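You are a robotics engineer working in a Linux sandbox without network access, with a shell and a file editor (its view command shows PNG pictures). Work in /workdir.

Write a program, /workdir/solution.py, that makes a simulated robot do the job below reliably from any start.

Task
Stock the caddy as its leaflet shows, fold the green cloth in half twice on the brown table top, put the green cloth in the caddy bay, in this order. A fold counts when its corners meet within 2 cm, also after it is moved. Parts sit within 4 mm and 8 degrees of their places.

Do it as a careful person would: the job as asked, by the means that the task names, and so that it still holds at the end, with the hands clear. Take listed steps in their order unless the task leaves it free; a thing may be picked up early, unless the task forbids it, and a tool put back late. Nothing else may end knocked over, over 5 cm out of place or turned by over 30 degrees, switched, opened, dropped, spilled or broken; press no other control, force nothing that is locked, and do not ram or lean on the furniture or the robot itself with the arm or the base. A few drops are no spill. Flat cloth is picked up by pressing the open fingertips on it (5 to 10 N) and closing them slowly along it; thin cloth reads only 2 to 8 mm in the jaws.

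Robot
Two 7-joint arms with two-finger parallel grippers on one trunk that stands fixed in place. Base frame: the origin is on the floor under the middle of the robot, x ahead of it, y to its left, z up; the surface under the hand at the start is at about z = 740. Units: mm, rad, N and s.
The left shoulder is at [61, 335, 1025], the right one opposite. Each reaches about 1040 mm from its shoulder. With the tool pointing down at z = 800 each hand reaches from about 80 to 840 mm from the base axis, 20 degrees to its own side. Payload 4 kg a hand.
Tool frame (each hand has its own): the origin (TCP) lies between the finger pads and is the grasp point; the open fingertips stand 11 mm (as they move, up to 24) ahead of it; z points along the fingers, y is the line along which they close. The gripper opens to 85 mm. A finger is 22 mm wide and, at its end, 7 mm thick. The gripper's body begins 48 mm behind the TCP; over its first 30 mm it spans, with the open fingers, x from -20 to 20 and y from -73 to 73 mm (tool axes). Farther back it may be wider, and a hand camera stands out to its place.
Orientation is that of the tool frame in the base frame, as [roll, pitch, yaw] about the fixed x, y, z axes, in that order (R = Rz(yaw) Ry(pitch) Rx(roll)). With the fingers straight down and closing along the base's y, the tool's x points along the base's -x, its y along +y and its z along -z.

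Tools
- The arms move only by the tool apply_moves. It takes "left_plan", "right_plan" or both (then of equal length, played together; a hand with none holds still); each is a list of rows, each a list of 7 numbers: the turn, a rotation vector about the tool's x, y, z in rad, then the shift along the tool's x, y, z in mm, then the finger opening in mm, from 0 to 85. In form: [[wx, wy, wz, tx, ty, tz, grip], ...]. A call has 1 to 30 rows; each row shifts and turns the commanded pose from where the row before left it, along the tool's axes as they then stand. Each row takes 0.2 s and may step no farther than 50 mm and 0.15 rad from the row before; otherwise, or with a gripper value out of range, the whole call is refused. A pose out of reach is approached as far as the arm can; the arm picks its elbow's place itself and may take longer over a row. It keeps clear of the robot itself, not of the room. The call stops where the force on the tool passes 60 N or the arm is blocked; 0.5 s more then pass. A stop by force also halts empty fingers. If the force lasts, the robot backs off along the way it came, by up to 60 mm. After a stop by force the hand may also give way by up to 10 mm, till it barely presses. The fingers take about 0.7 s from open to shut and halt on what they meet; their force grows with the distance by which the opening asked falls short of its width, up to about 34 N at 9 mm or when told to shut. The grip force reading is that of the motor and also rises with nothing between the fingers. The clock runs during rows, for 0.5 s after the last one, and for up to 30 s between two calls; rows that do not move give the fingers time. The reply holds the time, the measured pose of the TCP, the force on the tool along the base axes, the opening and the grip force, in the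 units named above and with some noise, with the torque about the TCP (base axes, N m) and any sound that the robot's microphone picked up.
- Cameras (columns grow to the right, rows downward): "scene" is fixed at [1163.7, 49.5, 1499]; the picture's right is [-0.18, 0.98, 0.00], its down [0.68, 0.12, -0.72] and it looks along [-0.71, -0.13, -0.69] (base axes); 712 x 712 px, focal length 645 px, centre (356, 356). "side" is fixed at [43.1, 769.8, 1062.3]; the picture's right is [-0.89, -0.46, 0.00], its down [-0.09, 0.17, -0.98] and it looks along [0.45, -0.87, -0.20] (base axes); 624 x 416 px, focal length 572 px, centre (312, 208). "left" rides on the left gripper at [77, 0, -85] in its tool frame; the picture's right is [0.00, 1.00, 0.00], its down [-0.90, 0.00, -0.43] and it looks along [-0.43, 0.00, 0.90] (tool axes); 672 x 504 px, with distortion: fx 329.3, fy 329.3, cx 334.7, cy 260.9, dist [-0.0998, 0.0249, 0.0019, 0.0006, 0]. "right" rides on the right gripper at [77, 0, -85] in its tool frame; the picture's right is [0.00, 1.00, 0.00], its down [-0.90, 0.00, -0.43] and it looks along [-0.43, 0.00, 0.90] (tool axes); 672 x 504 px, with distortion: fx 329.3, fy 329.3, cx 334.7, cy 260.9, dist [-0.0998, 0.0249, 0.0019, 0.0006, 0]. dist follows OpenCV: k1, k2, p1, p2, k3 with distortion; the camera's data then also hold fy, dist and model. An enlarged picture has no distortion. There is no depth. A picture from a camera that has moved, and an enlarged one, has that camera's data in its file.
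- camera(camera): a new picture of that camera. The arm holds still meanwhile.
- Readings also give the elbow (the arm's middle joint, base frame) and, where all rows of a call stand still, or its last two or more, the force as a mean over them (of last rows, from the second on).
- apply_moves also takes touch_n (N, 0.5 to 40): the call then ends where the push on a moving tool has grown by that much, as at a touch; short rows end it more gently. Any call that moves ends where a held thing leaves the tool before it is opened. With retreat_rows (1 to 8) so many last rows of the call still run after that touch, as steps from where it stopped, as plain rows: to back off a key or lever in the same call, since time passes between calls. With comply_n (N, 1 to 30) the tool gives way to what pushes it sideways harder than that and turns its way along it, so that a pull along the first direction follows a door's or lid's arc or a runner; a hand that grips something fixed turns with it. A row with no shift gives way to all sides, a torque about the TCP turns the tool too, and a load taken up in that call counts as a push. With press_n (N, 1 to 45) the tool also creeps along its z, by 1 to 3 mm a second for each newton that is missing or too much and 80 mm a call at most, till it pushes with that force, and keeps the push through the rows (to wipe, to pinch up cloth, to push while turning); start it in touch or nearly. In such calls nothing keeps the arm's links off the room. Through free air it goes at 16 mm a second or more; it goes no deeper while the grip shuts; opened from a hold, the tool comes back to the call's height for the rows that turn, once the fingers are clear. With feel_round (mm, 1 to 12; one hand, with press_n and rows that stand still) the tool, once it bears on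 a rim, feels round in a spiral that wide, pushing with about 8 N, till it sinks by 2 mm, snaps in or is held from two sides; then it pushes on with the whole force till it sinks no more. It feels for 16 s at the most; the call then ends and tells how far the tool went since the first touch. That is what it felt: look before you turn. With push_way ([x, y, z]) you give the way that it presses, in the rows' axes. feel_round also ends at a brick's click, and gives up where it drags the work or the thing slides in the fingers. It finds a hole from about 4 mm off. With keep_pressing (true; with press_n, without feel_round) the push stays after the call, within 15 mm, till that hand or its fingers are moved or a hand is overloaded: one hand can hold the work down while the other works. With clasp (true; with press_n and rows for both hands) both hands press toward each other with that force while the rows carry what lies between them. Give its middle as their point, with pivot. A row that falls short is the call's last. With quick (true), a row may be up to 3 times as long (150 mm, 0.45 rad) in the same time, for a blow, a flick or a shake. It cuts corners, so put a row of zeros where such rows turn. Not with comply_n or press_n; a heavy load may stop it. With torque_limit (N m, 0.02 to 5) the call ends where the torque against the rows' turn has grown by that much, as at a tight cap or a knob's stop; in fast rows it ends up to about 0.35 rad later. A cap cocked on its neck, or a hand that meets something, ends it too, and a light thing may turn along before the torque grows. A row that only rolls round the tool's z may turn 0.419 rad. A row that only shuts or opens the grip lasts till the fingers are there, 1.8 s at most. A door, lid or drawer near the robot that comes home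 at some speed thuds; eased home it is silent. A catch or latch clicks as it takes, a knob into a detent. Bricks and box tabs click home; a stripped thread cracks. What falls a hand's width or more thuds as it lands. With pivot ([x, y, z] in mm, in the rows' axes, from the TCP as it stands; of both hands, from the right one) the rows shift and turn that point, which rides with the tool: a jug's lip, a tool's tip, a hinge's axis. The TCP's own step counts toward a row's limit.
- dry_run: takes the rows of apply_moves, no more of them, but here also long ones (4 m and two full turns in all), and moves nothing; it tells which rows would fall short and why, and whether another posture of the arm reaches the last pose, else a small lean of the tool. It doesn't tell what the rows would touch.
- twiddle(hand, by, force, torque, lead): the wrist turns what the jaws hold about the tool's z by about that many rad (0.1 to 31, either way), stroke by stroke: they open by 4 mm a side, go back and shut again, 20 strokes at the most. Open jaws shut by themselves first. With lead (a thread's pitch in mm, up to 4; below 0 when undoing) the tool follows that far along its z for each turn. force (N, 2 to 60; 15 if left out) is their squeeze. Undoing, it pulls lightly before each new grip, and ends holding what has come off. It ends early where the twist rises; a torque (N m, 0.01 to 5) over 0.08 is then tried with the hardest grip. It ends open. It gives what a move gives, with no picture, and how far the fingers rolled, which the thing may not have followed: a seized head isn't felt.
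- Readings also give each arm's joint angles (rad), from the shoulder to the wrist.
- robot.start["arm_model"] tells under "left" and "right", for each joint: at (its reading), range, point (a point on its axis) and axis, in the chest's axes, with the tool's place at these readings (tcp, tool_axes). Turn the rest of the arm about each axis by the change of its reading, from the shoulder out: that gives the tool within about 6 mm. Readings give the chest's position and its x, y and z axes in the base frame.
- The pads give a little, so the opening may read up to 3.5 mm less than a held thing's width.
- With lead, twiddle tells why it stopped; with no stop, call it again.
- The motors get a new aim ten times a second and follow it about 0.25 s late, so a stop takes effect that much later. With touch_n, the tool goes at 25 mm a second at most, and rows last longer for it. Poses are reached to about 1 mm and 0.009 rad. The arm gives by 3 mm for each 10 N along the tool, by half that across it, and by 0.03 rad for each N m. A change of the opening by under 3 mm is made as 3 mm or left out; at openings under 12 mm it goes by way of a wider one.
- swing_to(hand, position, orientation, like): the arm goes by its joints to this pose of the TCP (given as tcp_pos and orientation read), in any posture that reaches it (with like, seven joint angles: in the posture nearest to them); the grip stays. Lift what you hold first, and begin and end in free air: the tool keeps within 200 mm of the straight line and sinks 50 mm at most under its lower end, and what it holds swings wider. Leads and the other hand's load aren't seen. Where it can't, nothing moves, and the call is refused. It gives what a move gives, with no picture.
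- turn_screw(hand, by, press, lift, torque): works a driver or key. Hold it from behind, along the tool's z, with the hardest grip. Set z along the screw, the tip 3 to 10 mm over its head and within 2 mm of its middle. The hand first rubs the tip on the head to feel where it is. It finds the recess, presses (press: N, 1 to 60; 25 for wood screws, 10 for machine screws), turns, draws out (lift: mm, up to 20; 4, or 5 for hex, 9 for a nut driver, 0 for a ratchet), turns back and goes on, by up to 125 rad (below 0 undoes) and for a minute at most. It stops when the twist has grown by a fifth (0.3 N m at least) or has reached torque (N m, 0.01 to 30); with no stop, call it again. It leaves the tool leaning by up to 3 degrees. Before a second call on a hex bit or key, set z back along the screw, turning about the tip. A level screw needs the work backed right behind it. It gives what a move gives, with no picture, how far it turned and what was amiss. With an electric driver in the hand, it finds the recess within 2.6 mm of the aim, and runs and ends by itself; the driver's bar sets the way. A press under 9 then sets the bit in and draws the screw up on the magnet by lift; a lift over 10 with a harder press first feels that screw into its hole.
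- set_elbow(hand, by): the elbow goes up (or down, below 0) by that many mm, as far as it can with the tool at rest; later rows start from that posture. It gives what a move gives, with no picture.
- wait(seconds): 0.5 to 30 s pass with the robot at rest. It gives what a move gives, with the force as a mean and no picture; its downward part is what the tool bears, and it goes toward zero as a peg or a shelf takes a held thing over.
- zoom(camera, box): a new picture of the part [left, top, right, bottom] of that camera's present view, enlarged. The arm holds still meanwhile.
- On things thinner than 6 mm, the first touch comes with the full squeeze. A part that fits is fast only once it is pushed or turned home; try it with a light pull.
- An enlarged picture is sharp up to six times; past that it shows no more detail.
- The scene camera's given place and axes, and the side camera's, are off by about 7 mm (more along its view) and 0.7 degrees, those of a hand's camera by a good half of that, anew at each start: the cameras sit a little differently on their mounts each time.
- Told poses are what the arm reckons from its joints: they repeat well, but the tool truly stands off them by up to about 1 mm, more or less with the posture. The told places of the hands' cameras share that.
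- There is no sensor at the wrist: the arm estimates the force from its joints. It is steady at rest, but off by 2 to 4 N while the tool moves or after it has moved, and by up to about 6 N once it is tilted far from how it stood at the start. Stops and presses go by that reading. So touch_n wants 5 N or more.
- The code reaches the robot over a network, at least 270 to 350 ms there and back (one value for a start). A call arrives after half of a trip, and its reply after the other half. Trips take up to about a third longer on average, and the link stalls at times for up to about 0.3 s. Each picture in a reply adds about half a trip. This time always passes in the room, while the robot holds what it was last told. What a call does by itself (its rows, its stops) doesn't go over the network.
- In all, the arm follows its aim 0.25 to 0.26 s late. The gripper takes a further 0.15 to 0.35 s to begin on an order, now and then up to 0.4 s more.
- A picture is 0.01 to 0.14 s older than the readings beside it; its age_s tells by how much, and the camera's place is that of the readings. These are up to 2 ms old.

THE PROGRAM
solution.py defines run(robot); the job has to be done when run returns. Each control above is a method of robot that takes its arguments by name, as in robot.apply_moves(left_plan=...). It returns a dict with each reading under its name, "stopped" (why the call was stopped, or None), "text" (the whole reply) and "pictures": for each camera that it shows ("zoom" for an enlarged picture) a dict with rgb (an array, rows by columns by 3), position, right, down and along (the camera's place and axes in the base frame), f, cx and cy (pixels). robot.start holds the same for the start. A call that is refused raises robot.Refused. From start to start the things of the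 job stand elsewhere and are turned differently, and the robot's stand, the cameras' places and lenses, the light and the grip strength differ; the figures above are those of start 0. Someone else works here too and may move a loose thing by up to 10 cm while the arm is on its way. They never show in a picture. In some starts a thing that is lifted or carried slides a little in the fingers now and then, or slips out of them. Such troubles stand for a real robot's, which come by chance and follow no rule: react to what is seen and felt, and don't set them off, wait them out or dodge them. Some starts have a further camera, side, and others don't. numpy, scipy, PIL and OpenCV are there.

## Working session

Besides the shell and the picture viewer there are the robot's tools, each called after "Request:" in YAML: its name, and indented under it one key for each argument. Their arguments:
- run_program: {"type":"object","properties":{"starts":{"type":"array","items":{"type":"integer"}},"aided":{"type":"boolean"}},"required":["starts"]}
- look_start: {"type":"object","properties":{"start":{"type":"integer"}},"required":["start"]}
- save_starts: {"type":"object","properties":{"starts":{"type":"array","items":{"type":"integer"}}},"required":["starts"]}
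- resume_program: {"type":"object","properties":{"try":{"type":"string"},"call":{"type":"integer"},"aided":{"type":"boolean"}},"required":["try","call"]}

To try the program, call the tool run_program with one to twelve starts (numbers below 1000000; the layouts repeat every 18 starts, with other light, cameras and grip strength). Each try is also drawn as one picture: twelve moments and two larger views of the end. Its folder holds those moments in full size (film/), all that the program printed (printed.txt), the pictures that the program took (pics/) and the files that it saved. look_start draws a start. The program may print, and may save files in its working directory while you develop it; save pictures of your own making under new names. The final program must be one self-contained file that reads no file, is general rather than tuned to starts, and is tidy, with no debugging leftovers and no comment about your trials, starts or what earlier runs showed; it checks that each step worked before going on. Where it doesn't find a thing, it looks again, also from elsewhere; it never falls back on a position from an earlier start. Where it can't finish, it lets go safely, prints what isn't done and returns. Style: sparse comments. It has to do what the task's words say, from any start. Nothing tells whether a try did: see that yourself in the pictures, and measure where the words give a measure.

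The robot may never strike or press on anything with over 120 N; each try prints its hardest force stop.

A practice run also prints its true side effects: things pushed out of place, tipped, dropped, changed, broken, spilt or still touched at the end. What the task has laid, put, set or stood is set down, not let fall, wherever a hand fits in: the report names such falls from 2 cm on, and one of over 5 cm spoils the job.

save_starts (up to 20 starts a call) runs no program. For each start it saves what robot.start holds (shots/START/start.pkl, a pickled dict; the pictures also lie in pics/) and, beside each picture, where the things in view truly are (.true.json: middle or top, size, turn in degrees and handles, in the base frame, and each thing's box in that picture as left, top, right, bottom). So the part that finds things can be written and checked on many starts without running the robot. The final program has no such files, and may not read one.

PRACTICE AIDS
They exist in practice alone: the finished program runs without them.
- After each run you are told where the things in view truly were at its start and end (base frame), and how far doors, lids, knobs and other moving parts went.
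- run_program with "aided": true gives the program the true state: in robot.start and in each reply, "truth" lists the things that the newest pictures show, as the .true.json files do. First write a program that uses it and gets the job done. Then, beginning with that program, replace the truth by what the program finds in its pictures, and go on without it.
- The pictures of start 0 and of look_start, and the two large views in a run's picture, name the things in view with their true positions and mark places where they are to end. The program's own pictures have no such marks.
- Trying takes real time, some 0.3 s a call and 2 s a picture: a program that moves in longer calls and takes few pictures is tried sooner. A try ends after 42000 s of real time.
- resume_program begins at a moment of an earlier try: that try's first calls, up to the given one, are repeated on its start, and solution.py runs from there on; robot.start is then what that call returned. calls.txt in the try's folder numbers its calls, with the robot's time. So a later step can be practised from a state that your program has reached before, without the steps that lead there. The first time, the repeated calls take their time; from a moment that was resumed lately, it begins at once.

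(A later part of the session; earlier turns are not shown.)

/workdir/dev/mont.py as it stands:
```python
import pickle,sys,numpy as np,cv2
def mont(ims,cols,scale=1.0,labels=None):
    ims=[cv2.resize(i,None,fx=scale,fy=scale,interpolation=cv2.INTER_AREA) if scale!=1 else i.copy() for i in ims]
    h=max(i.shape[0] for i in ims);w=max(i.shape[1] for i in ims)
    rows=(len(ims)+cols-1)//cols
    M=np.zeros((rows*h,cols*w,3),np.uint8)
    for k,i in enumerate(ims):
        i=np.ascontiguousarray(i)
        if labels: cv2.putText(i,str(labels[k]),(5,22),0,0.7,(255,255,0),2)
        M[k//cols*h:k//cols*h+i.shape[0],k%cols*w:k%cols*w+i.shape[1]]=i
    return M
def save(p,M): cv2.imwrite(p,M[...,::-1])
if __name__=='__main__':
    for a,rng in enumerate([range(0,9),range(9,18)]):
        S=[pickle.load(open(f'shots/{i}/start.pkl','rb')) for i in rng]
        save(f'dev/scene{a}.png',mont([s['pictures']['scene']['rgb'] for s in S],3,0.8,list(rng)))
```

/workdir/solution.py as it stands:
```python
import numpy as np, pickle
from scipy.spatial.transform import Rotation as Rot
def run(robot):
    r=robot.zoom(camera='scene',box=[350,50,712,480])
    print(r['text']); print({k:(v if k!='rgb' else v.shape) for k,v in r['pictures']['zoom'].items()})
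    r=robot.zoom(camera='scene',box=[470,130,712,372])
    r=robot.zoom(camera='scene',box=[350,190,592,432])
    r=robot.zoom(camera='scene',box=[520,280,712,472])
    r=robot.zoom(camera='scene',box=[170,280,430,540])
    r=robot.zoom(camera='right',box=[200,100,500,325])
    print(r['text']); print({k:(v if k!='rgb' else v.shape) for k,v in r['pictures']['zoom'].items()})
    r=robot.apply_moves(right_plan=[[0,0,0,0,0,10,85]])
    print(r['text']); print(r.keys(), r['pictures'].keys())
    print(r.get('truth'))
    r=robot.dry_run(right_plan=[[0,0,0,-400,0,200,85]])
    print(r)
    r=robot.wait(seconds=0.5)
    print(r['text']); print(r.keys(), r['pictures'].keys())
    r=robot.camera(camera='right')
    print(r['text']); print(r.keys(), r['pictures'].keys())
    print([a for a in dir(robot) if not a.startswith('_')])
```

```bash
cd /workdir; ls -R runs | head -70; cat runs/002_start16/calls.txt; cut -c1-700 runs/002_start16/printed.txt | head -70
```

```text
runs:
002_start16

runs/002_start16:
calls.txt
film
film.png
pics
printed.txt
solution.py

runs/002_start16/film:
00_0s.png
01_0s.png
02_0s.png
03_6s.png
04_6s.png
05_6s.png
06_6s.png
07_6s.png
08_6s.png
09_6s.png
10_6s.png
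11_6s.png

runs/002_start16/pics:
000_left.json
000_left.png
000_right.json
000_right.png
000_scene.json
000_scene.png
000_side.json
000_side.png
001_zoom.json
001_zoom.png
002_zoom.json
002_zoom.png
003_zoom.json
003_zoom.png
004_zoom.json
004_zoom.png
005_zoom.json
005_zoom.png
006_zoom.json
006_zoom.png
011_right.json
011_right.png
1 0.2 s zoom
2 0.8 s zoom
3 1.3 s zoom
4 1.8 s zoom
5 2.3 s zoom
6 2.8 s zoom
7 4.1 s apply_moves
8 4.4 s dry_run
9 5.7 s wait
10 6.1 s camera
1.66 times; it has an f, cx and cy of its own
{'position': array([ 171. , -742.2, 1438.7]), 'right': array([ 0.787, -0.617,  0.   ]), 'down': array([-0.387 , -0.4936, -0.7788]), 'along': array([ 0.4806,  0.6129, -0.6272]), 'f': 1589.4, 'cx': 122.5, 'cy': 506.7, 'age_s': 0.017, 'rgb': (712, 712, 3)}
2.14 times; it has an f, cx and cy of its own
{'position': array([ 362.3, -320.9, 1148.3]), 'right': array([0.001 , 1.    , 0.0011]), 'down': array([ 0.9022, -0.0013,  0.4313]), 'along': array([ 4.313e-01,  6.000e-04, -9.022e-01]), 'f': 704.3, 'cx': 300.7, 'cy': 363.6, 'age_s': 0.046, 'rgb': (506, 672, 3)}
time_s: 4.1
left_tcp_pos: [453.3, 82.3, 1039.1]
left_orientation: [-3.141, 0.0, -3.138]
left_contact_force: [0.1, 0.1, 0.1]
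left_moment: [-0.02, 0.01, 0.0]
left_grip_width: 85.3
left_finger_force: 0.1
left_joint angles: [0.34, 0.407, -0.335, 1.391, 0.134, 1.365, 2.461]
left_elbow: [217.0, 280.0, 1412.0]
right_tcp_pos: [438.7, -320.4, 1053.6]
right_orientation: [-3.141, 0.0, -3.141]
right_contact_force: [2.6, -0.1, 1.0]
right_moment: [0.13, 0.67, -0.07]
right_grip_width: 85.3
right_finger_force: 0.1
right_joint angles: [-0.897, 0.634, -1.58, 1.611, 0.634, 1.545, 2.436]
right_elbow: [203.0, -527.9, 1368.0]
right joints allow a turn about the tool's z of: [6.109, -1.047]
chest position: [0.1, 0.2, 1024.7]
chest axes: [[1.0, 0.0, 0.0], [0.0, 1.0, 0.0], [0.0, 0.0, 1.0]]
dict_keys(['stopped', 'text', 'time_s', 'left_tcp_pos', 'left_orientation', 'left_contact_force', 'left_moment', 'left_grip_width', 'left_finger_force', 'left_joint angles', 'left_elbow', 'right_tcp_pos', 'right_orientation', 'right_contact_force', 'right_moment', 'right_grip_width', 'right_finger_force', 'right_joint angles', 'right_elbow', "right joints allow a turn about the tool's z of", 'chest position', 'chest axes', 'truth', 'pictures']) dict_keys([])
[{'name': 'blue caddy', 'centre': [568.0, -298.0, 773.0], 'size': [200.0, 325.0, 67.0], 'yaw': -94.0, 'tilt': 0, 'foot_top_z': [740.0, 807.0]}, {'name': 'filler tub', 'centre': [510.0, -130.0, 761.0], 'size': [49.0, 49.0, 42.0], 'yaw': 78.0, 'tilt': 0, 'foot_top_z': [740.0, 782.0]}, {'name': 'roller sleeve', 'centre': [750.0, -70.0, 778.0], 'size': [35.0, 33.0, 76.0], 'yaw': -169.0, 'tilt': 0, 'foot_top_z': [740.0, 816.0]}, {'name': 'stain bottle', 'centre': [730.0, -134.0, 773.0], 'size': [29.0, 29.0, 66.0], 'yaw': -177.0, 'tilt': 0, 'foot_top_z': [740.0, 806.0]}, {'name': 'green cloth', 'centre': [586.0, 166.0, 741.0], 'corners': [[411.0, 318.0, 741.0], [452.0, -43.0, 741.0],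 [754.0, -1.0,
{'stopped': None, 'text': 'right hand would fall short: row 1 (row 1: joint 7 at its end (1 is at the shoulder); short by 73.0 mm and 0.0 rad; no clear posture reaches the last pose from here; it does with the tool turned by [0.367, -0.367, 0.0] rad about the base axes)', 'right hand would fall short': 'row 1 (row 1: joint 7 at its end (1 is at the shoulder); short by 73.0 mm and 0.0 rad; no clear posture reaches the last pose from here; it does with the tool turned by [0.367, -0.367, 0.0] rad about the base axes)', 'truth': [{'name': 'blue caddy', 'centre': [568.0, -298.0, 773.0], 'size': [200.0, 325.0, 67.0], 'yaw': -94.0, 'tilt': 0, 'foot_top_z': [740.0, 807.0]}, {'name': 'filler tub', 'c
time_s: 5.7
left_tcp_pos: [453.3, 82.3, 1039.1]
left_orientation: [-3.141, 0.0, -3.138]
left_contact_force: [0.0, 0.2, 0.1]
left_mean force: [0.02, 0.03, 0.02]
left_moment: [-0.04, -0.01, 0.01]
left_grip_width: 85.3
left_finger_force: 0.1
left_joint angles: [0.34, 0.407, -0.335, 1.391, 0.134, 1.365, 2.461]
left_elbow: [217.0, 280.0, 1412.0]
right_tcp_pos: [438.6, -320.4, 1053.6]
right_orientation: [-3.141, 0.0, -3.141]
right_contact_force: [2.3, 0.2, 0.5]
right_mean force: [2.58, 0.05, 0.8]
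right_moment: [0.08, 0.62, -0.06]
right_grip_width: 85.3
right_finger_force: 0.0
right_joint angles: [-0.899, 0.634, -1.581, 1.611, 0.634, 1.545, 2.436]
right_elbow: [203.0, -527.9, 1368.0]
chest position: [0.1, 0.2, 1024.7]
chest axes: [[1.0, 0.0, 0.0], [0.0, 1.0, 0.0], [0.0, 0.0, 1.0]]
dict_keys(['stopped', 'text', 'time_s', 'left_tcp_pos', 'left_orientation', 'left_contact_force', 'left_mean force', 'left_moment', 'left_grip_width', 'left_finger_force', 'left_joint angles', 'left_elbow', 'right_tcp_pos', 'right_orientation', 'right_contact_force', 'right_mean force', 'right_moment', 'right_grip_width', 'right_finger_force', 'right_joint angles', 'right_elbow', 'chest position', 'chest axes', 'truth', 'pictures']) dict_keys([])
taken
dict_keys(['stopped', 'text', 'taken', 'truth', 'pictures']) dict_keys(['right'])
['Refused', 'start']
```

```bash
cd /workdir; python3 -c "
import sys; sys.path.insert(0,'dev')
from mont import *
I=[cv2.imread(f'runs/002_start16/pics/00{i}_zoom.png')[...,::-1] for i in range(1,7)]
save('dev/a.png',mont(I,3,0.85))
"
```

```text
(no output)
```

View /workdir/dev/a.png

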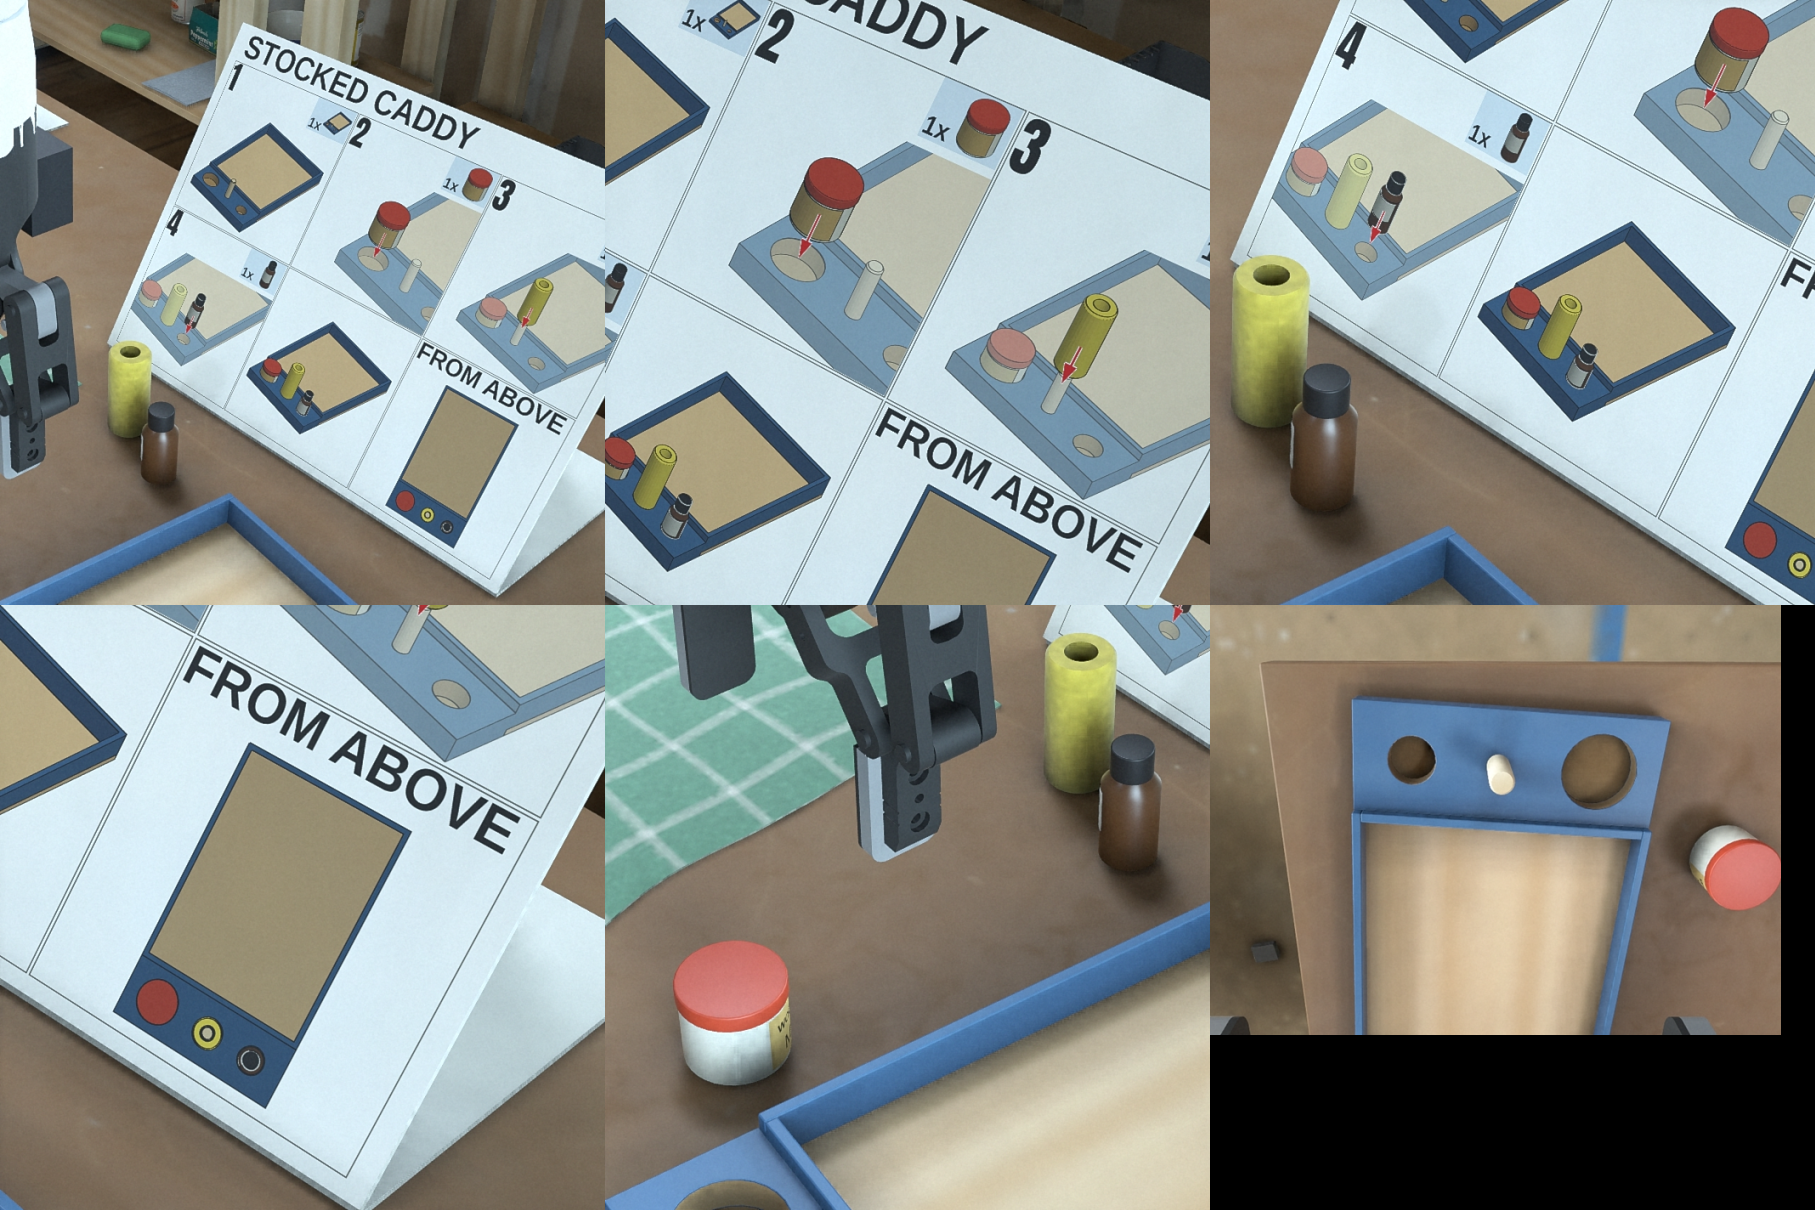

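```bash
cd /workdir; cat > dev/lib0.py <<'E'
import numpy as np, pickle, cv2, time
from scipy.spatial.transform import Rotation as Rot
np.set_printoptions(precision=1,suppress=True,linewidth=200)
R0=np.diag([-1.,1,-1])
def ori(yaw,tilt=(0,0)):
    return Rot.from_rotvec([tilt[0],tilt[1],0]).as_matrix()@Rot.from_rotvec([0,0,yaw]).as_matrix()@R0
def split(R,near):
    z=R[:,2]; ax=np.cross([0,0,-1.],z); s=np.linalg.norm(ax)
    t=ax/s*np.arctan2(s,-z[2]) if s>1e-9 else np.zeros(3)
    M=Rot.from_rotvec(-t).as_matrix()@R@R0
    y=np.arctan2(M[1,0],M[0,0]); y+=2*np.pi*round((near-y)/2/np.pi)
    return y,t[:2]
class Bot:
    def __init__(s,robot):
        s.robot=robot; s.r=robot.start; s.yaw={'left':0,'right':0}; s.grip={h:85. for h in s.yaw}; s.n=0
        s.take(robot.start)
        for h in s.yaw:
            w=s.r[h+'_grip_width']; s.grip[h]=0 if w<9 else min(85,w)
    def take(s,r):
        if 'left_tcp_pos' in r:
            s.r=r
            for h in s.yaw: s.yaw[h]=split(s.R(h),s.yaw[h])[0]
        if 'truth' in r: s.truth={t['name']:t for t in r['truth']}
        return r
    def p(s,h): return np.array(s.r[h+'_tcp_pos'])
    def R(s,h): return Rot.from_euler('xyz',s.r[h+'_orientation']).as_matrix()
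    def state(s,h):
        y,t=split(s.R(h),s.yaw[h]); return np.r_[s.p(h),y,t,s.grip[h]]
    def go(s,step=40,turn=0.13,hold=0,**kw):
        paths={h:kw.pop(h) for h in ('left','right') if h in kw}
        S={}
        for h,w in paths.items():
            if isinstance(w,dict): w=[w]
            cur=s.state(h); L=[cur]
            for d in w:
                c=L[-1].copy()
                if 'p' in d: c[:3]=d['p']
                if 'd' in d: c[:3]+=d['d']
                if 'z' in d: c[2]=d['z']
                if 'yaw' in d: c[3]=d['yaw']
                if 'tilt' in d: c[4:6]=d['tilt']
                if 'g' in d: c[6]=d['g']
                L.append(c)
            S[h]=L
        m=len(next(iter(S.values())))
        D={h:[S[h][0]] for h in S}
        for i in range(1,m):
            n=max(max(1,int(np.ceil(np.linalg.norm(L[i][:3]-L[i-1][:3])/step)),int(np.ceil((abs(L[i][3]-L[i-1][3])+np.linalg.norm(L[i][4:6]-L[i-1][4:6]))/turn))) for L in S.values())
            for h,L in S.items():
                for k in range(1,n+1):
                    c=L[i-1]+(L[i]-L[i-1])*k/n; c[6]=L[i][6]; D[h].append(c)
        rows={}
        for h,L in D.items():
            L+= [L[-1]]*hold
            rows[h]=[]
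            for a,b in zip(L,L[1:]):
                Ra,Rb=ori(a[3],a[4:6]),ori(b[3],b[4:6])
                rows[h].append([*map(float,Rot.from_matrix(Ra.T@Rb).as_rotvec()),*map(float,Ra.T@(b[:3]-a[:3])),float(b[6])])
        N=len(next(iter(rows.values())))
        for i in range(0,N,30):
            r=s.robot.apply_moves(**{h+'_plan':rows[h][i:i+30] for h in rows},**kw)
            for h in rows: s.yaw[h]=D[h][min(i+30,N)][3]; s.grip[h]=D[h][min(i+30,N)][6]
            s.take(r)
            if r['stopped']: print('STOP',r['stopped']); break
        for h in rows:
            e=s.p(h)-D[h][-1][:3]
            if np.linalg.norm(e)>3: print('  off',h,e)
        return r
    def raw(s,**kw):
        r=s.take(s.robot.apply_moves(**kw))
        for h in s.yaw:
            if h+'_plan' in kw: s.grip[h]=kw[h+'_plan'][-1][6]
        if r['stopped']: print('STOP',r['stopped'])
        return r
    def show(s,tag='',hands=('left','right')):
        for h in hands: print(tag,h,'t',s.r['time_s'],s.p(h),'F',s.r[h+'_contact_force'],'w',s.r[h+'_grip_width'],s.r[h+'_finger_force'])
    def cam(s,c):
        r=s.take(s.robot.camera(camera=c)); return r['pictures'][c]
    def zoomat(s,c,P,half):
        pic=s.robot.start['pictures'].get(c) or s.cam(c); d=np.array(P)-pic['position']; z=d@pic['along']
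        u=pic['cx']+pic['f']*(d@pic['right'])/z; v=pic['cy']+pic['f']*(d@pic['down'])/z; k=half*pic['f']/z
        H,W=pic['rgb'].shape[:2]
        s.take(s.robot.zoom(camera=c,box=[int(max(0,u-k)),int(max(0,v-k)),int(min(W,u+k)),int(min(H,v+k))]))
    def corners(s):
        return np.array(s.truth['green cloth']['own_corners'])
E
cat > dev/e1.py <<'E'
def run(robot):
    b=Bot(robot)
    C=b.corners(); print(C)
    P={'left':C[3]+[25,-35,0],'right':C[0]+[25,35,0]}
    b.go(**{h:dict(p=P[h]*[1,1,0]+[0,0,850],g=50) for h in P}); b.show('above')
    b.go(**{h:dict(p=P[h]*[1,1,0]+[0,0,772]) for h in P}); b.show('above')
    for h in P:
        r=b.go(**{h:dict(d=[0,0,-25])},step=5,touch_n=5); b.show('touch',[h])
    b.zoomat('scene',P['left'],100)
    r=b.raw(**{h+'_plan':[[0,0,0,0,0,0,g] for g in [50,50,50,50]] for h in P},press_n=7); b.show('press')
    r=b.raw(**{h+'_plan':[[0,0,0,0,0,0,g] for g in [45,40,35,30,25,20,15,10,5,0,0,0]] for h in P},press_n=7); b.show('pinch'); print(r['text'])
    b.zoomat('scene',P['left'],100); b.cam('left'); b.cam('right')
    b.go(**{h:dict(d=[20,0,60]) for h in P},step=15); b.show('lift')
    b.zoomat('scene',P['left'],150); b.cam('left'); b.cam('right')
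    print(b.corners())
    b.go(**{h:[dict(d=[80,0,60]),dict(d=[80,0,-10]),dict(d=[60,0,-60]),dict(d=[15,0,-45])] for h in P},step=15); b.show('over')
    b.zoomat('scene',C.mean(0),250); b.cam('left'); b.cam('right')
    print(b.corners())
    b.go(**{h:dict(g=40) for h in P}); b.show('open')
    b.go(**{h:dict(d=[0,0,100]) for h in P},step=15); b.show('up')
    b.zoomat('scene',C.mean(0),250); b.cam('left'); b.cam('right')
    print(b.corners())
E
cat dev/lib0.py dev/e1.py > solution.py
```

```text
(no output)
```

Request:
run_program:
  starts: [6]
  aided: true

```text
start 6: the program ran to its end; ended at 39 s after 23 calls; force stops 0; side effects: none; picture: runs/003_start6/film.png
truly, at the start (base frame, mm): blue caddy middle [521.0, -358.0, 773.0], turned -84.0 degrees; filler tub middle [379.0, -185.0, 761.0], turned -3.0 degrees; roller sleeve middle [668.0, -193.0, 778.0], turned 33.0 degrees; stain bottle middle [540.0, -196.0, 773.0], turned -97.0 degrees; green cloth middle [527.0, 93.0, 741.0], its own corners [[371.0, -101.0, 741.0], [676.0, -91.0, 741.0], [672.0, 273.0, 741.0], [368.0, 263.0, 741.0]], 100% lying open; brown table top top [680.0, 175.0, 740.0], turned -90.0 degrees; caddy bay top [556.0, -354.0, 746.0], turned -84.0 degrees; white mailer right inner wall middle [490.0, 337.0, 741.0], turned to 0.0 degrees (shut 90.0, open 0.0); white mailer right wall top middle [490.0, 369.0, 741.0], turned to 0.0 degrees (shut 90.0, open 0.0)
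truly, at the end (base frame, mm): blue caddy middle [521.0, -358.0, 773.0], turned -84.0 degrees; filler tub middle [379.0, -185.0, 761.0], turned -3.0 degrees; roller sleeve middle [668.0, -193.0, 778.0], turned 33.0 degrees; stain bottle middle [540.0, -196.0, 773.0], turned -97.0 degrees; green cloth middle [619.0, 84.0, 745.0], its own corners [[623.0, -95.0, 742.0], [675.0, -93.0, 741.0], [657.0, 264.0, 741.0], [608.0, 181.0, 754.0]], 41% lying open; brown table top top [680.0, 175.0, 740.0], turned -90.0 degrees; caddy bay top [556.0, -354.0, 746.0], turned -84.0 degrees; leaflet middle [855.0, -109.0, 873.0], turned -98.0 degrees; white mailer right inner wall middle [490.0, 337.0, 741.0], turned to 0.0 degrees (shut 90.0, open 0.0); white mailer right lid wing middle [661.0, 421.0, 741.0], turned to 0.0 degrees (shut 90.0, open 0.0); white mailer right back ear middle [575.0, 410.0, 741.0], turned to 0.0 degrees (shut 90.0, open 0.0); white mailer right wall top middle [490.0, 369.0, 741.0], turned to 0.0 degrees (shut 90.0, open 0.0); white mailer right outer wall middle [490.0, 402.0, 741.0], turned to -0.0 degrees (shut 90.0, open 0.0); white mailer lid middle [660.0, 520.0, 741.0], turned to -0.0 degrees (shut 90.0, open 0.0); white mailer back wall middle [576.0, 520.0, 741.0], turned to -0.0 degrees (shut 90.0, open 0.0); white mailer right front ear middle [405.0, 410.0, 741.0], turned to -0.0 degrees (shut 90.0, open 0.0)
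truly, parts that move: white mailer right inner wall turns from 90 (shut) to 0 (open) degrees: 0 at the start, 0 to 0 on the way, 0 at the end; white mailer right wall top turns from 90 (shut) to 0 (open) degrees: 0 at the start, 0 to 0 on the way, 0 at the end; white mailer right front ear turns from 90 (shut) to 0 (open) degrees: -0 at the start, -0 to -0 on the way, -0 at the end; white mailer right outer wall turns from 90 (shut) to 0 (open) degrees: -0 at the start, -0 to -0 on the way, -0 at the end; white mailer right back ear turns from 90 (shut) to 0 (open) degrees: 0 at the start, 0 to 0 on the way, 0 at the end; white mailer front wall turns from 90 (shut) to 0 (open) degrees: 0 at the start, 0 to 0 on the way, 0 at the end; white mailer right lid wing turns from 90 (shut) to 0 (open) degrees: 0 at the start, 0 to 0 on the way, 0 at the end; white mailer back wall turns from 90 (shut) to 0 (open) degrees: -0 at the start, -0 to -0 on the way, -0 at the end
; the commanded pose now lies on the row's line, as far along as the tool got
  off left [-0.2  0.  15.6]
touch left t 5.5 [393.2 227.3 762.4] F [0.5, -0.9, -1.4] w 50.5 0.2
STOP stopped in row 4 (right hand): the force on the tool changed by as much as was asked; the commanded pose now lies on the row's line, as far along as the tool got
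  off right [ 0.4  0.6 15. ]
touch right t 7.2 [395.8 -65.1 762.6] F [0.1, 0.2, 3.0] w 50.5 0.7
press left t 9.4 [393.2 227.1 762. ] F [-1.1, -1.1, 8.0] w 50.8 1.5
press right t 9.4 [395.6 -65.4 762.3] F [-0.1, -0.2, 7.1] w 50.5 0.3
pinch left t 20.0 [395.1 223.5 766.3] F [0.8, -9.4, 8.3] w 0.9 40.2
pinch right t 20.0 [395.3 -60.2 766.4] F [1.2, 7.3, 6.2] w 4.7 10.3
time_s: 20.0
left_tcp_pos: [395.1, 223.5, 766.3]
left_orientation: [-3.135, 0.01, 3.135]
left_contact_force: [0.8, -9.4, 8.3]
left_mean force: [0.55, -7.89, 7.3]
left_moment: [0.11, 0.17, 0.22]
left_grip_width: 0.9
left_finger_force: 40.2
left_joint angles: [0.209, 0.613, -0.124, 2.178, 0.197, 0.349, 2.655]
left_elbow: [296.9, 285.2, 1369.0]
right_tcp_pos: [395.3, -60.2, 766.4]
right_orientation: [3.129, 0.011, -3.138]
right_contact_force: [1.2, 7.3, 6.2]
right_mean force: [1.07, 5.29, 7.26]
right_moment: [0.48, 0.16, 0.06]
right_grip_width: 4.7
right_finger_force: 10.3
right_joint angles: [1.326, 0.946, 1.049, 1.95, -1.079, 0.93, -2.847]
right_elbow: [151.9, 2.1, 1266.1]
left joints allow a turn about the tool's z of: [1.396, -4.189]
right joints allow a turn about the tool's z of: [0.349, -6.283]
chest position: [-0.1, 0.1, 1024.8]
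chest axes: [[1.0, 0.0, 0.0002], [0.0, 1.0, 0.0], [-0.0002, 0.0, 1.0]]
  off left [-1.3 -0.6 -4.4]
  off right [-0.8 -0.7 -3.6]
lift left t 23.4 [413.8 222.9 821.9] F [0.3, -9.4, -2.3] w 0.9 39.9
lift right t 23.4 [414.5 -60.9 822.8] F [1.7, 5.3, -1.4] w 4.0 8.0
[[386. -61. 785.]
 [672. -92. 741.]
 [655. 273. 741.]
 [388. 249. 768.]]
over left t 30.5 [648.2 221.9 769. ] F [-0.7, -9.5, 2.1] w 0.9 39.6
over right t 30.5 [649.3 -60.2 769.3] F [0.1, 6.1, 2.4] w 3.7 6.9
[[614. -64. 743.]
 [675. -92. 741.]
 [652. 271. 741.]
 [617. 197. 757.]]
open left t 34.6 [648.1 220.  769.9] F [-1.3, -2.8, -2.1] w 39.7 0.1
open right t 34.6 [648.5 -59.2 769.9] F [1.2, -1.1, 1.0] w 40.0 0.0
  off left [ 0.5  5.6 -3.8]
  off right [ 1.2 -4.8 -1.3]
up left t 37.0 [648.6 225.6 866.1] F [-0.9, -1.1, -1.4] w 39.7 0.1
up right t 37.0 [649.7 -64.  868.6] F [1.6, -1.2, -0.5] w 40.0 0.1
[[623. -95. 742.]
 [675. -93. 741.]
 [657. 264. 741.]
 [608. 181. 754.]]
```

```bash
cd /workdir; cat > dev/pm.py <<'E'
import sys,glob,os
sys.path.insert(0,os.path.dirname(__file__))
from mont import *
# pm.py run cols scale [pattern or indices]
run=sorted(glob.glob(f'runs/{sys.argv[1]}*'))[-1]
cols=int(sys.argv[2]); sc=float(sys.argv[3])
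F=[f for f in sorted(glob.glob(run+'/pics/*.png')) if '/000_' not in f]
if len(sys.argv)>4:
    sel=sys.argv[4]
    if ':' in sel: a,b=sel.split(':'); F=F[int(a) if a else None:int(b) if b else None]
    else: F=[f for f in F if any(s in os.path.basename(f) for s in sel.split(','))]
print(run,len(F))
save('dev/a.png',mont([cv2.imread(f)[...,::-1] for f in F],cols,sc,[os.path.basename(f)[:-4] for f in F]))
E
python3 dev/pm.py 003 4 0.6; cat runs/003*/printed.txt
```

```text
runs/003_start6 13
[[ 371. -101.  741.]
 [ 676.  -91.  741.]
 [ 672.  273.  741.]
 [ 368.  263.  741.]]
above left t 2.7 [392.9 228.6 849.3] F [0.4, -3.2, -2.3] w 50.5 0.0
above right t 2.7 [396.1 -66.5 849.8] F [2.1, -1.4, 0.6] w 50.5 0.0
above left t 3.9 [393.4 227.3 771.8] F [0.4, -1.4, -2.5] w 50.5 0.1
above right t 3.9 [395.6 -66.  771.8] F [0.2, -0.1, 0.5] w 50.5 0.2
STOP stopped in row 4 (left hand): the force on the tool changed by as much as was asked; the commanded pose now lies on the row's line, as far along as the tool got
  off left [-0.2  0.  15.6]
touch left t 5.5 [393.2 227.3 762.4] F [0.5, -0.9, -1.4] w 50.5 0.2
STOP stopped in row 4 (right hand): the force on the tool changed by as much as was asked; the commanded pose now lies on the row's line, as far along as the tool got
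  off right [ 0.4  0.6 15. ]
touch right t 7.2 [395.8 -65.1 762.6] F [0.1, 0.2, 3.0] w 50.5 0.7
press left t 9.4 [393.2 227.1 762. ] F [-1.1, -1.1, 8.0] w 50.8 1.5
press right t 9.4 [395.6 -65.4 762.3] F [-0.1, -0.2, 7.1] w 50.5 0.3
pinch left t 20.0 [395.1 223.5 766.3] F [0.8, -9.4, 8.3] w 0.9 40.2
pinch right t 20.0 [395.3 -60.2 766.4] F [1.2, 7.3, 6.2] w 4.7 10.3
time_s: 20.0
left_tcp_pos: [395.1, 223.5, 766.3]
left_orientation: [-3.135, 0.01, 3.135]
left_contact_force: [0.8, -9.4, 8.3]
left_mean force: [0.55, -7.89, 7.3]
left_moment: [0.11, 0.17, 0.22]
left_grip_width: 0.9
left_finger_force: 40.2
left_joint angles: [0.209, 0.613, -0.124, 2.178, 0.197, 0.349, 2.655]
left_elbow: [296.9, 285.2, 1369.0]
right_tcp_pos: [395.3, -60.2, 766.4]
right_orientation: [3.129, 0.011, -3.138]
right_contact_force: [1.2, 7.3, 6.2]
right_mean force: [1.07, 5.29, 7.26]
right_moment: [0.48, 0.16, 0.06]
right_grip_width: 4.7
right_finger_force: 10.3
right_joint angles: [1.326, 0.946, 1.049, 1.95, -1.079, 0.93, -2.847]
right_elbow: [151.9, 2.1, 1266.1]
left joints allow a turn about the tool's z of: [1.396, -4.189]
right joints allow a turn about the tool's z of: [0.349, -6.283]
chest position: [-0.1, 0.1, 1024.8]
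chest axes: [[1.0, 0.0, 0.0002], [0.0, 1.0, 0.0], [-0.0002, 0.0, 1.0]]
  off left [-1.3 -0.6 -4.4]
  off right [-0.8 -0.7 -3.6]
lift left t 23.4 [413.8 222.9 821.9] F [0.3, -9.4, -2.3] w 0.9 39.9
lift right t 23.4 [414.5 -60.9 822.8] F [1.7, 5.3, -1.4] w 4.0 8.0
[[386. -61. 785.]
 [672. -92. 741.]
 [655. 273. 741.]
 [388. 249. 768.]]
over left t 30.5 [648.2 221.9 769. ] F [-0.7, -9.5, 2.1] w 0.9 39.6
over right t 30.5 [649.3 -60.2 769.3] F [0.1, 6.1, 2.4] w 3.7 6.9
[[614. -64. 743.]
 [675. -92. 741.]
 [652. 271. 741.]
 [617. 197. 757.]]
open left t 34.6 [648.1 220.  769.9] F [-1.3, -2.8, -2.1] w 39.7 0.1
open right t 34.6 [648.5 -59.2 769.9] F [1.2, -1.1, 1.0] w 40.0 0.0
  off left [ 0.5  5.6 -3.8]
  off right [ 1.2 -4.8 -1.3]
up left t 37.0 [648.6 225.6 866.1] F [-0.9, -1.1, -1.4] w 39.7 0.1
up right t 37.0 [649.7 -64.  868.6] F [1.6, -1.2, -0.5] w 40.0 0.1
[[623. -95. 742.]
 [675. -93. 741.]
 [657. 264. 741.]
 [608. 181. 754.]]
```

View /workdir/dev/a.png

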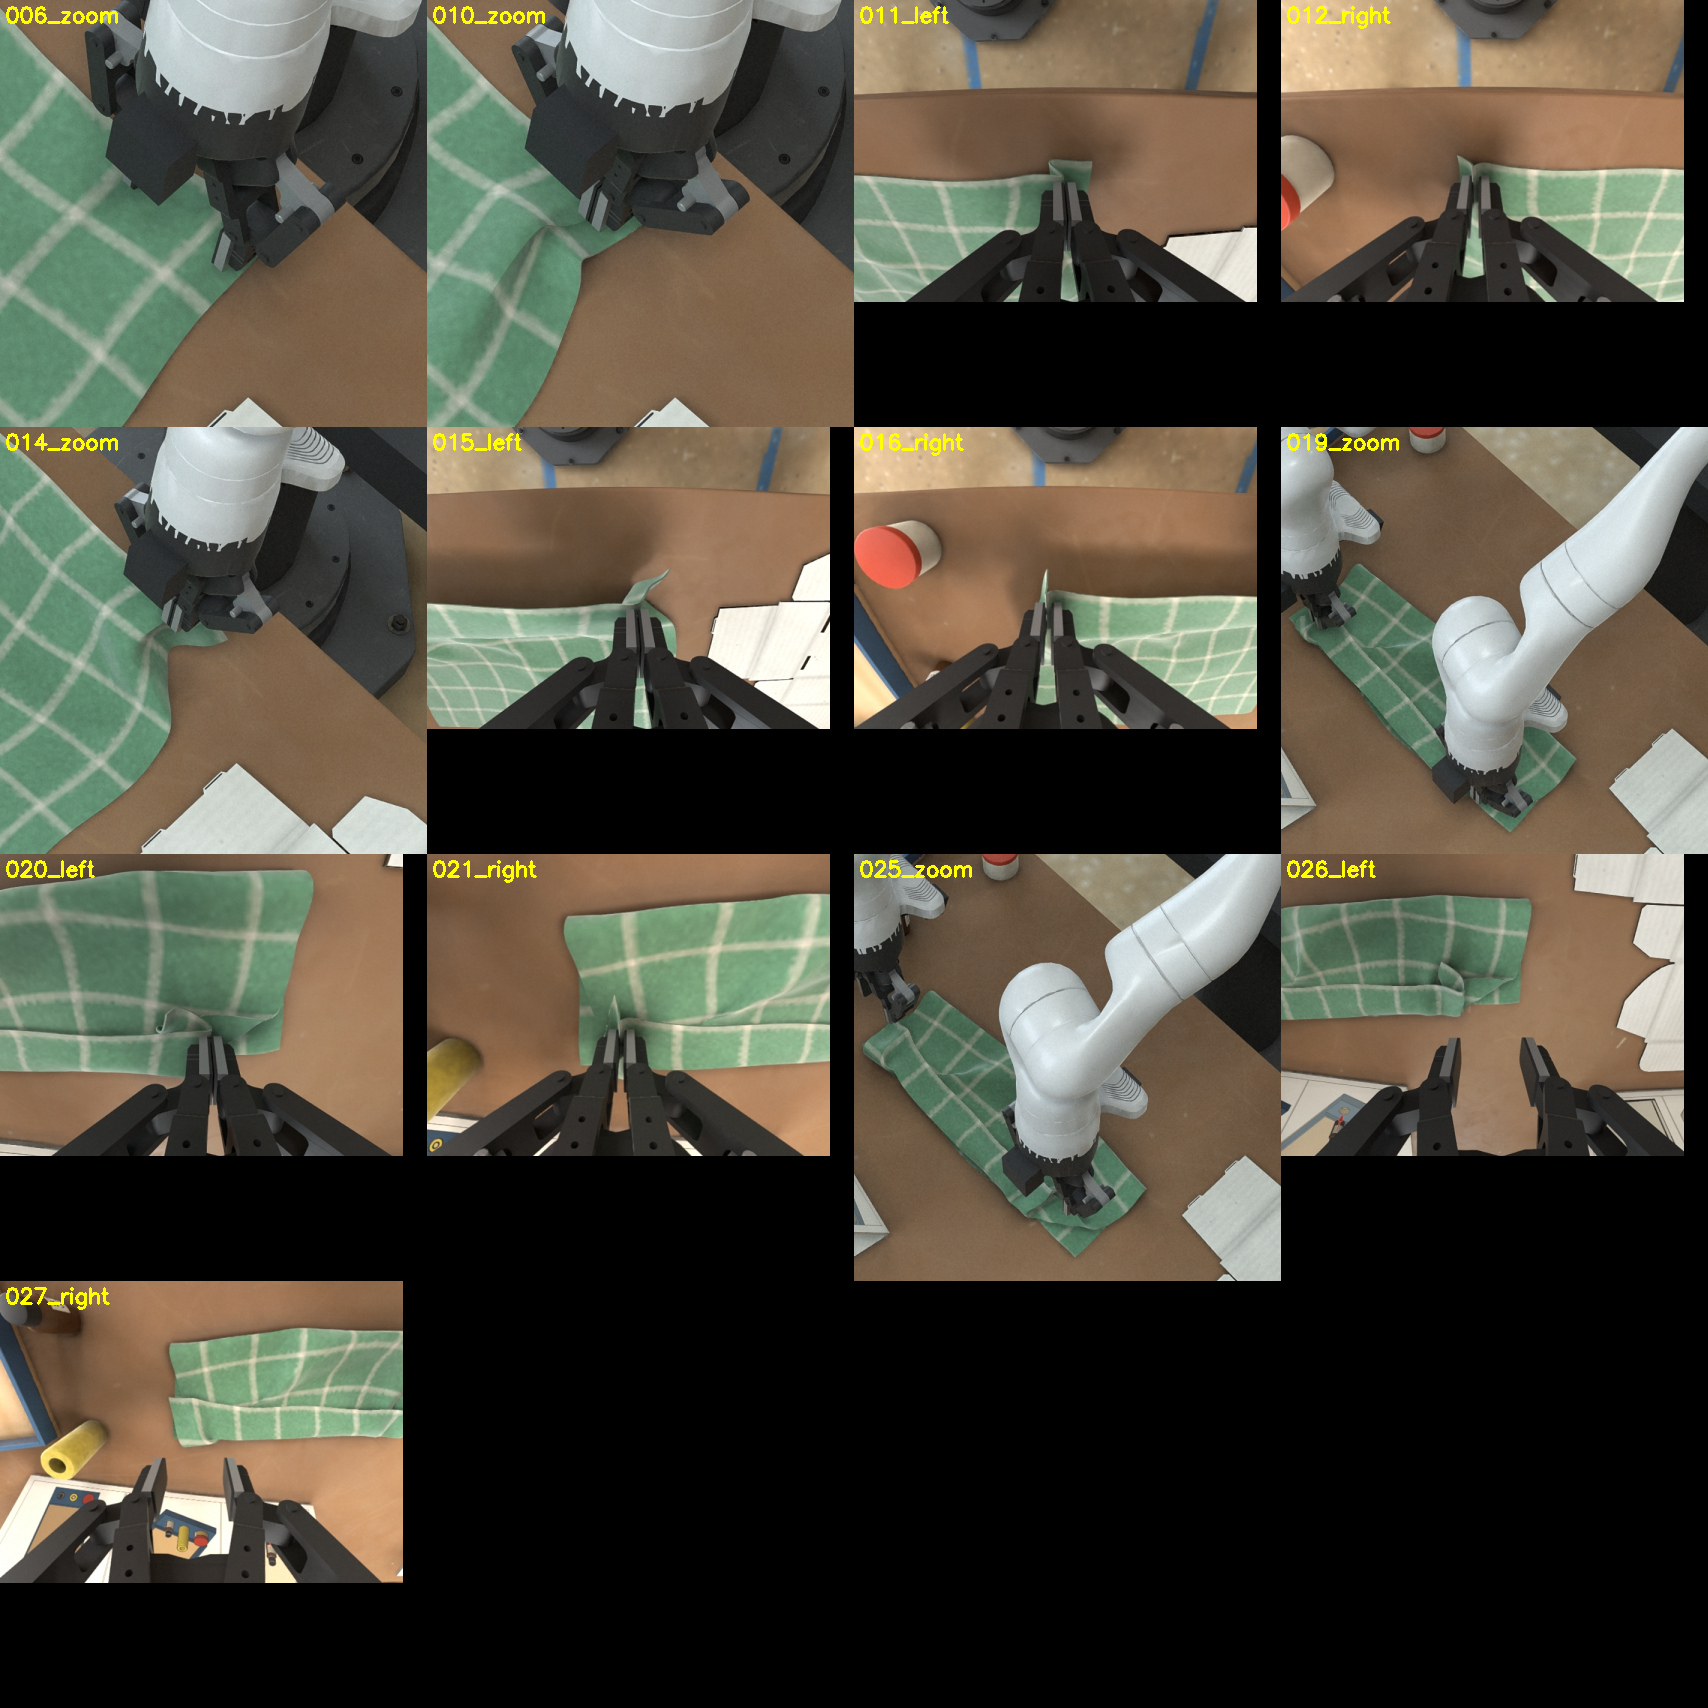

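```bash
cd /workdir; cat > dev/e2.py <<'E'
def gaps(b,tag):
    C=b.corners(); t=b.truth['green cloth']
    print(tag,C.tolist(),'01,32,03,12,02,13:',np.array([np.linalg.norm(C[i]-C[j]) for i,j in [(0,1),(3,2),(0,3),(1,2),(0,2),(1,3)]]),t['top_z'],t['lies_open'],'wall',round(time.time()-T0))
def pinch(b,hands,g0):
    b.raw(**{h+'_plan':[[0,0,0,0,0,0,g0]]*4 for h in hands},press_n=7); b.show('press',hands); print('wall',round(time.time()-T0))
    b.raw(**{h+'_plan':[[0,0,0,0,0,0,g] for g in [g0*.7,g0*.4,0,0]] for h in hands},press_n=7); b.show('pinch',hands); print('wall',round(time.time()-T0))
def run(robot):
    global T0; T0=time.time()
    b=Bot(robot)
    v={376:0,534:1,453:2}[round(b.p('left')[0])]
    g0=[30,40,50][v]; g1=[40,55,70][v]
    C=b.corners(); gaps(b,'start')
    Mr,Ml=(C[0]+C[1])/2,(C[3]+C[2])/2
    u=(Ml-Mr)/np.linalg.norm(Ml-Mr); a=np.arctan2(u[1],u[0])-np.pi/2; n=np.array([u[1],-u[0],0])
    P={'left':Ml-35*u,'right':Mr+35*u}
    H=list(P)
    xy=lambda p,z: np.array([p[0],p[1],z])
    b.go(**{h:[dict(p=xy(P[h],900),g=g0,yaw=a-np.pi/2),dict(z=775)] for h in P}); b.show('above'); print('wall',round(time.time()-T0))
    b.go(**{h:dict(p=xy(P[h],767)) for h in P})
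    pinch(b,H,g0)
    b.go(**{h:dict(p=xy(P[h],765+165)) for h in P},step=25); b.show('lift')
    b.zoomat('scene',C.mean(0)+[0,0,60],250); b.cam('left'); gaps(b,'lifted')
    t=0.5*u[:2]*-1
    b.go(**{h:[dict(p=xy(P[h]+80*n,765+160)),dict(p=xy(P[h]+50*n,765+110)),dict(p=xy(P[h]-20*n,765+50),tilt=t/2),dict(p=xy(P[h]-80*n,768),tilt=t)] for h in P},step=20); b.show('laid')
    b.zoomat('scene',C.mean(0),250);gaps(b,'laid')
    b.go(**{h:dict(g=25) for h in P})
    b.go(**{h:[dict(d=-25*n+[0,0,30]),dict(d=[0,0,150],tilt=(0,0),yaw=a)] for h in P},step=25); b.show('up')
    b.zoomat('scene',C.mean(0),250); b.cam('left'); b.cam('right'); gaps(b,'fold1')
    C=b.corners(); M=C.mean(0)-76*n
    b.go(left=dict(p=[450,400,1000]),right=dict(p=xy(M,850),g=g1))
    b.go(right=dict(p=xy(M,{40:768,55:766,70:762}[g1])))
    pinch(b,['right'],g1)
    b.cam('right')
    b.go(right=dict(p=xy(M,765+195)),step=25); b.show('lift')
    b.zoomat('scene',C.mean(0)+[0,0,60],250); b.zoomat('side',M+[0,0,100],200); gaps(b,'lifted')
    t=0.5*n[:2]
    b.go(right=[dict(p=xy(M+100*u,765+190)),dict(p=xy(M+70*u,765+135)),dict(p=xy(M-15*u,765+60),tilt=t/2),dict(p=xy(M-90*u,770),tilt=t)],step=20); b.show('laid')
    b.zoomat('scene',M,200);gaps(b,'laid')
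    b.go(right=dict(g=30))
    b.go(right=[dict(d=-25*u+[0,0,30]),dict(p=xy(M,950),tilt=(0,0))],step=25); b.show('up')
    b.zoomat('scene',M,200); b.cam('right'); gaps(b,'fold2')
E
cat dev/lib0.py dev/e2.py > solution.py
```

```text
(no output)
```

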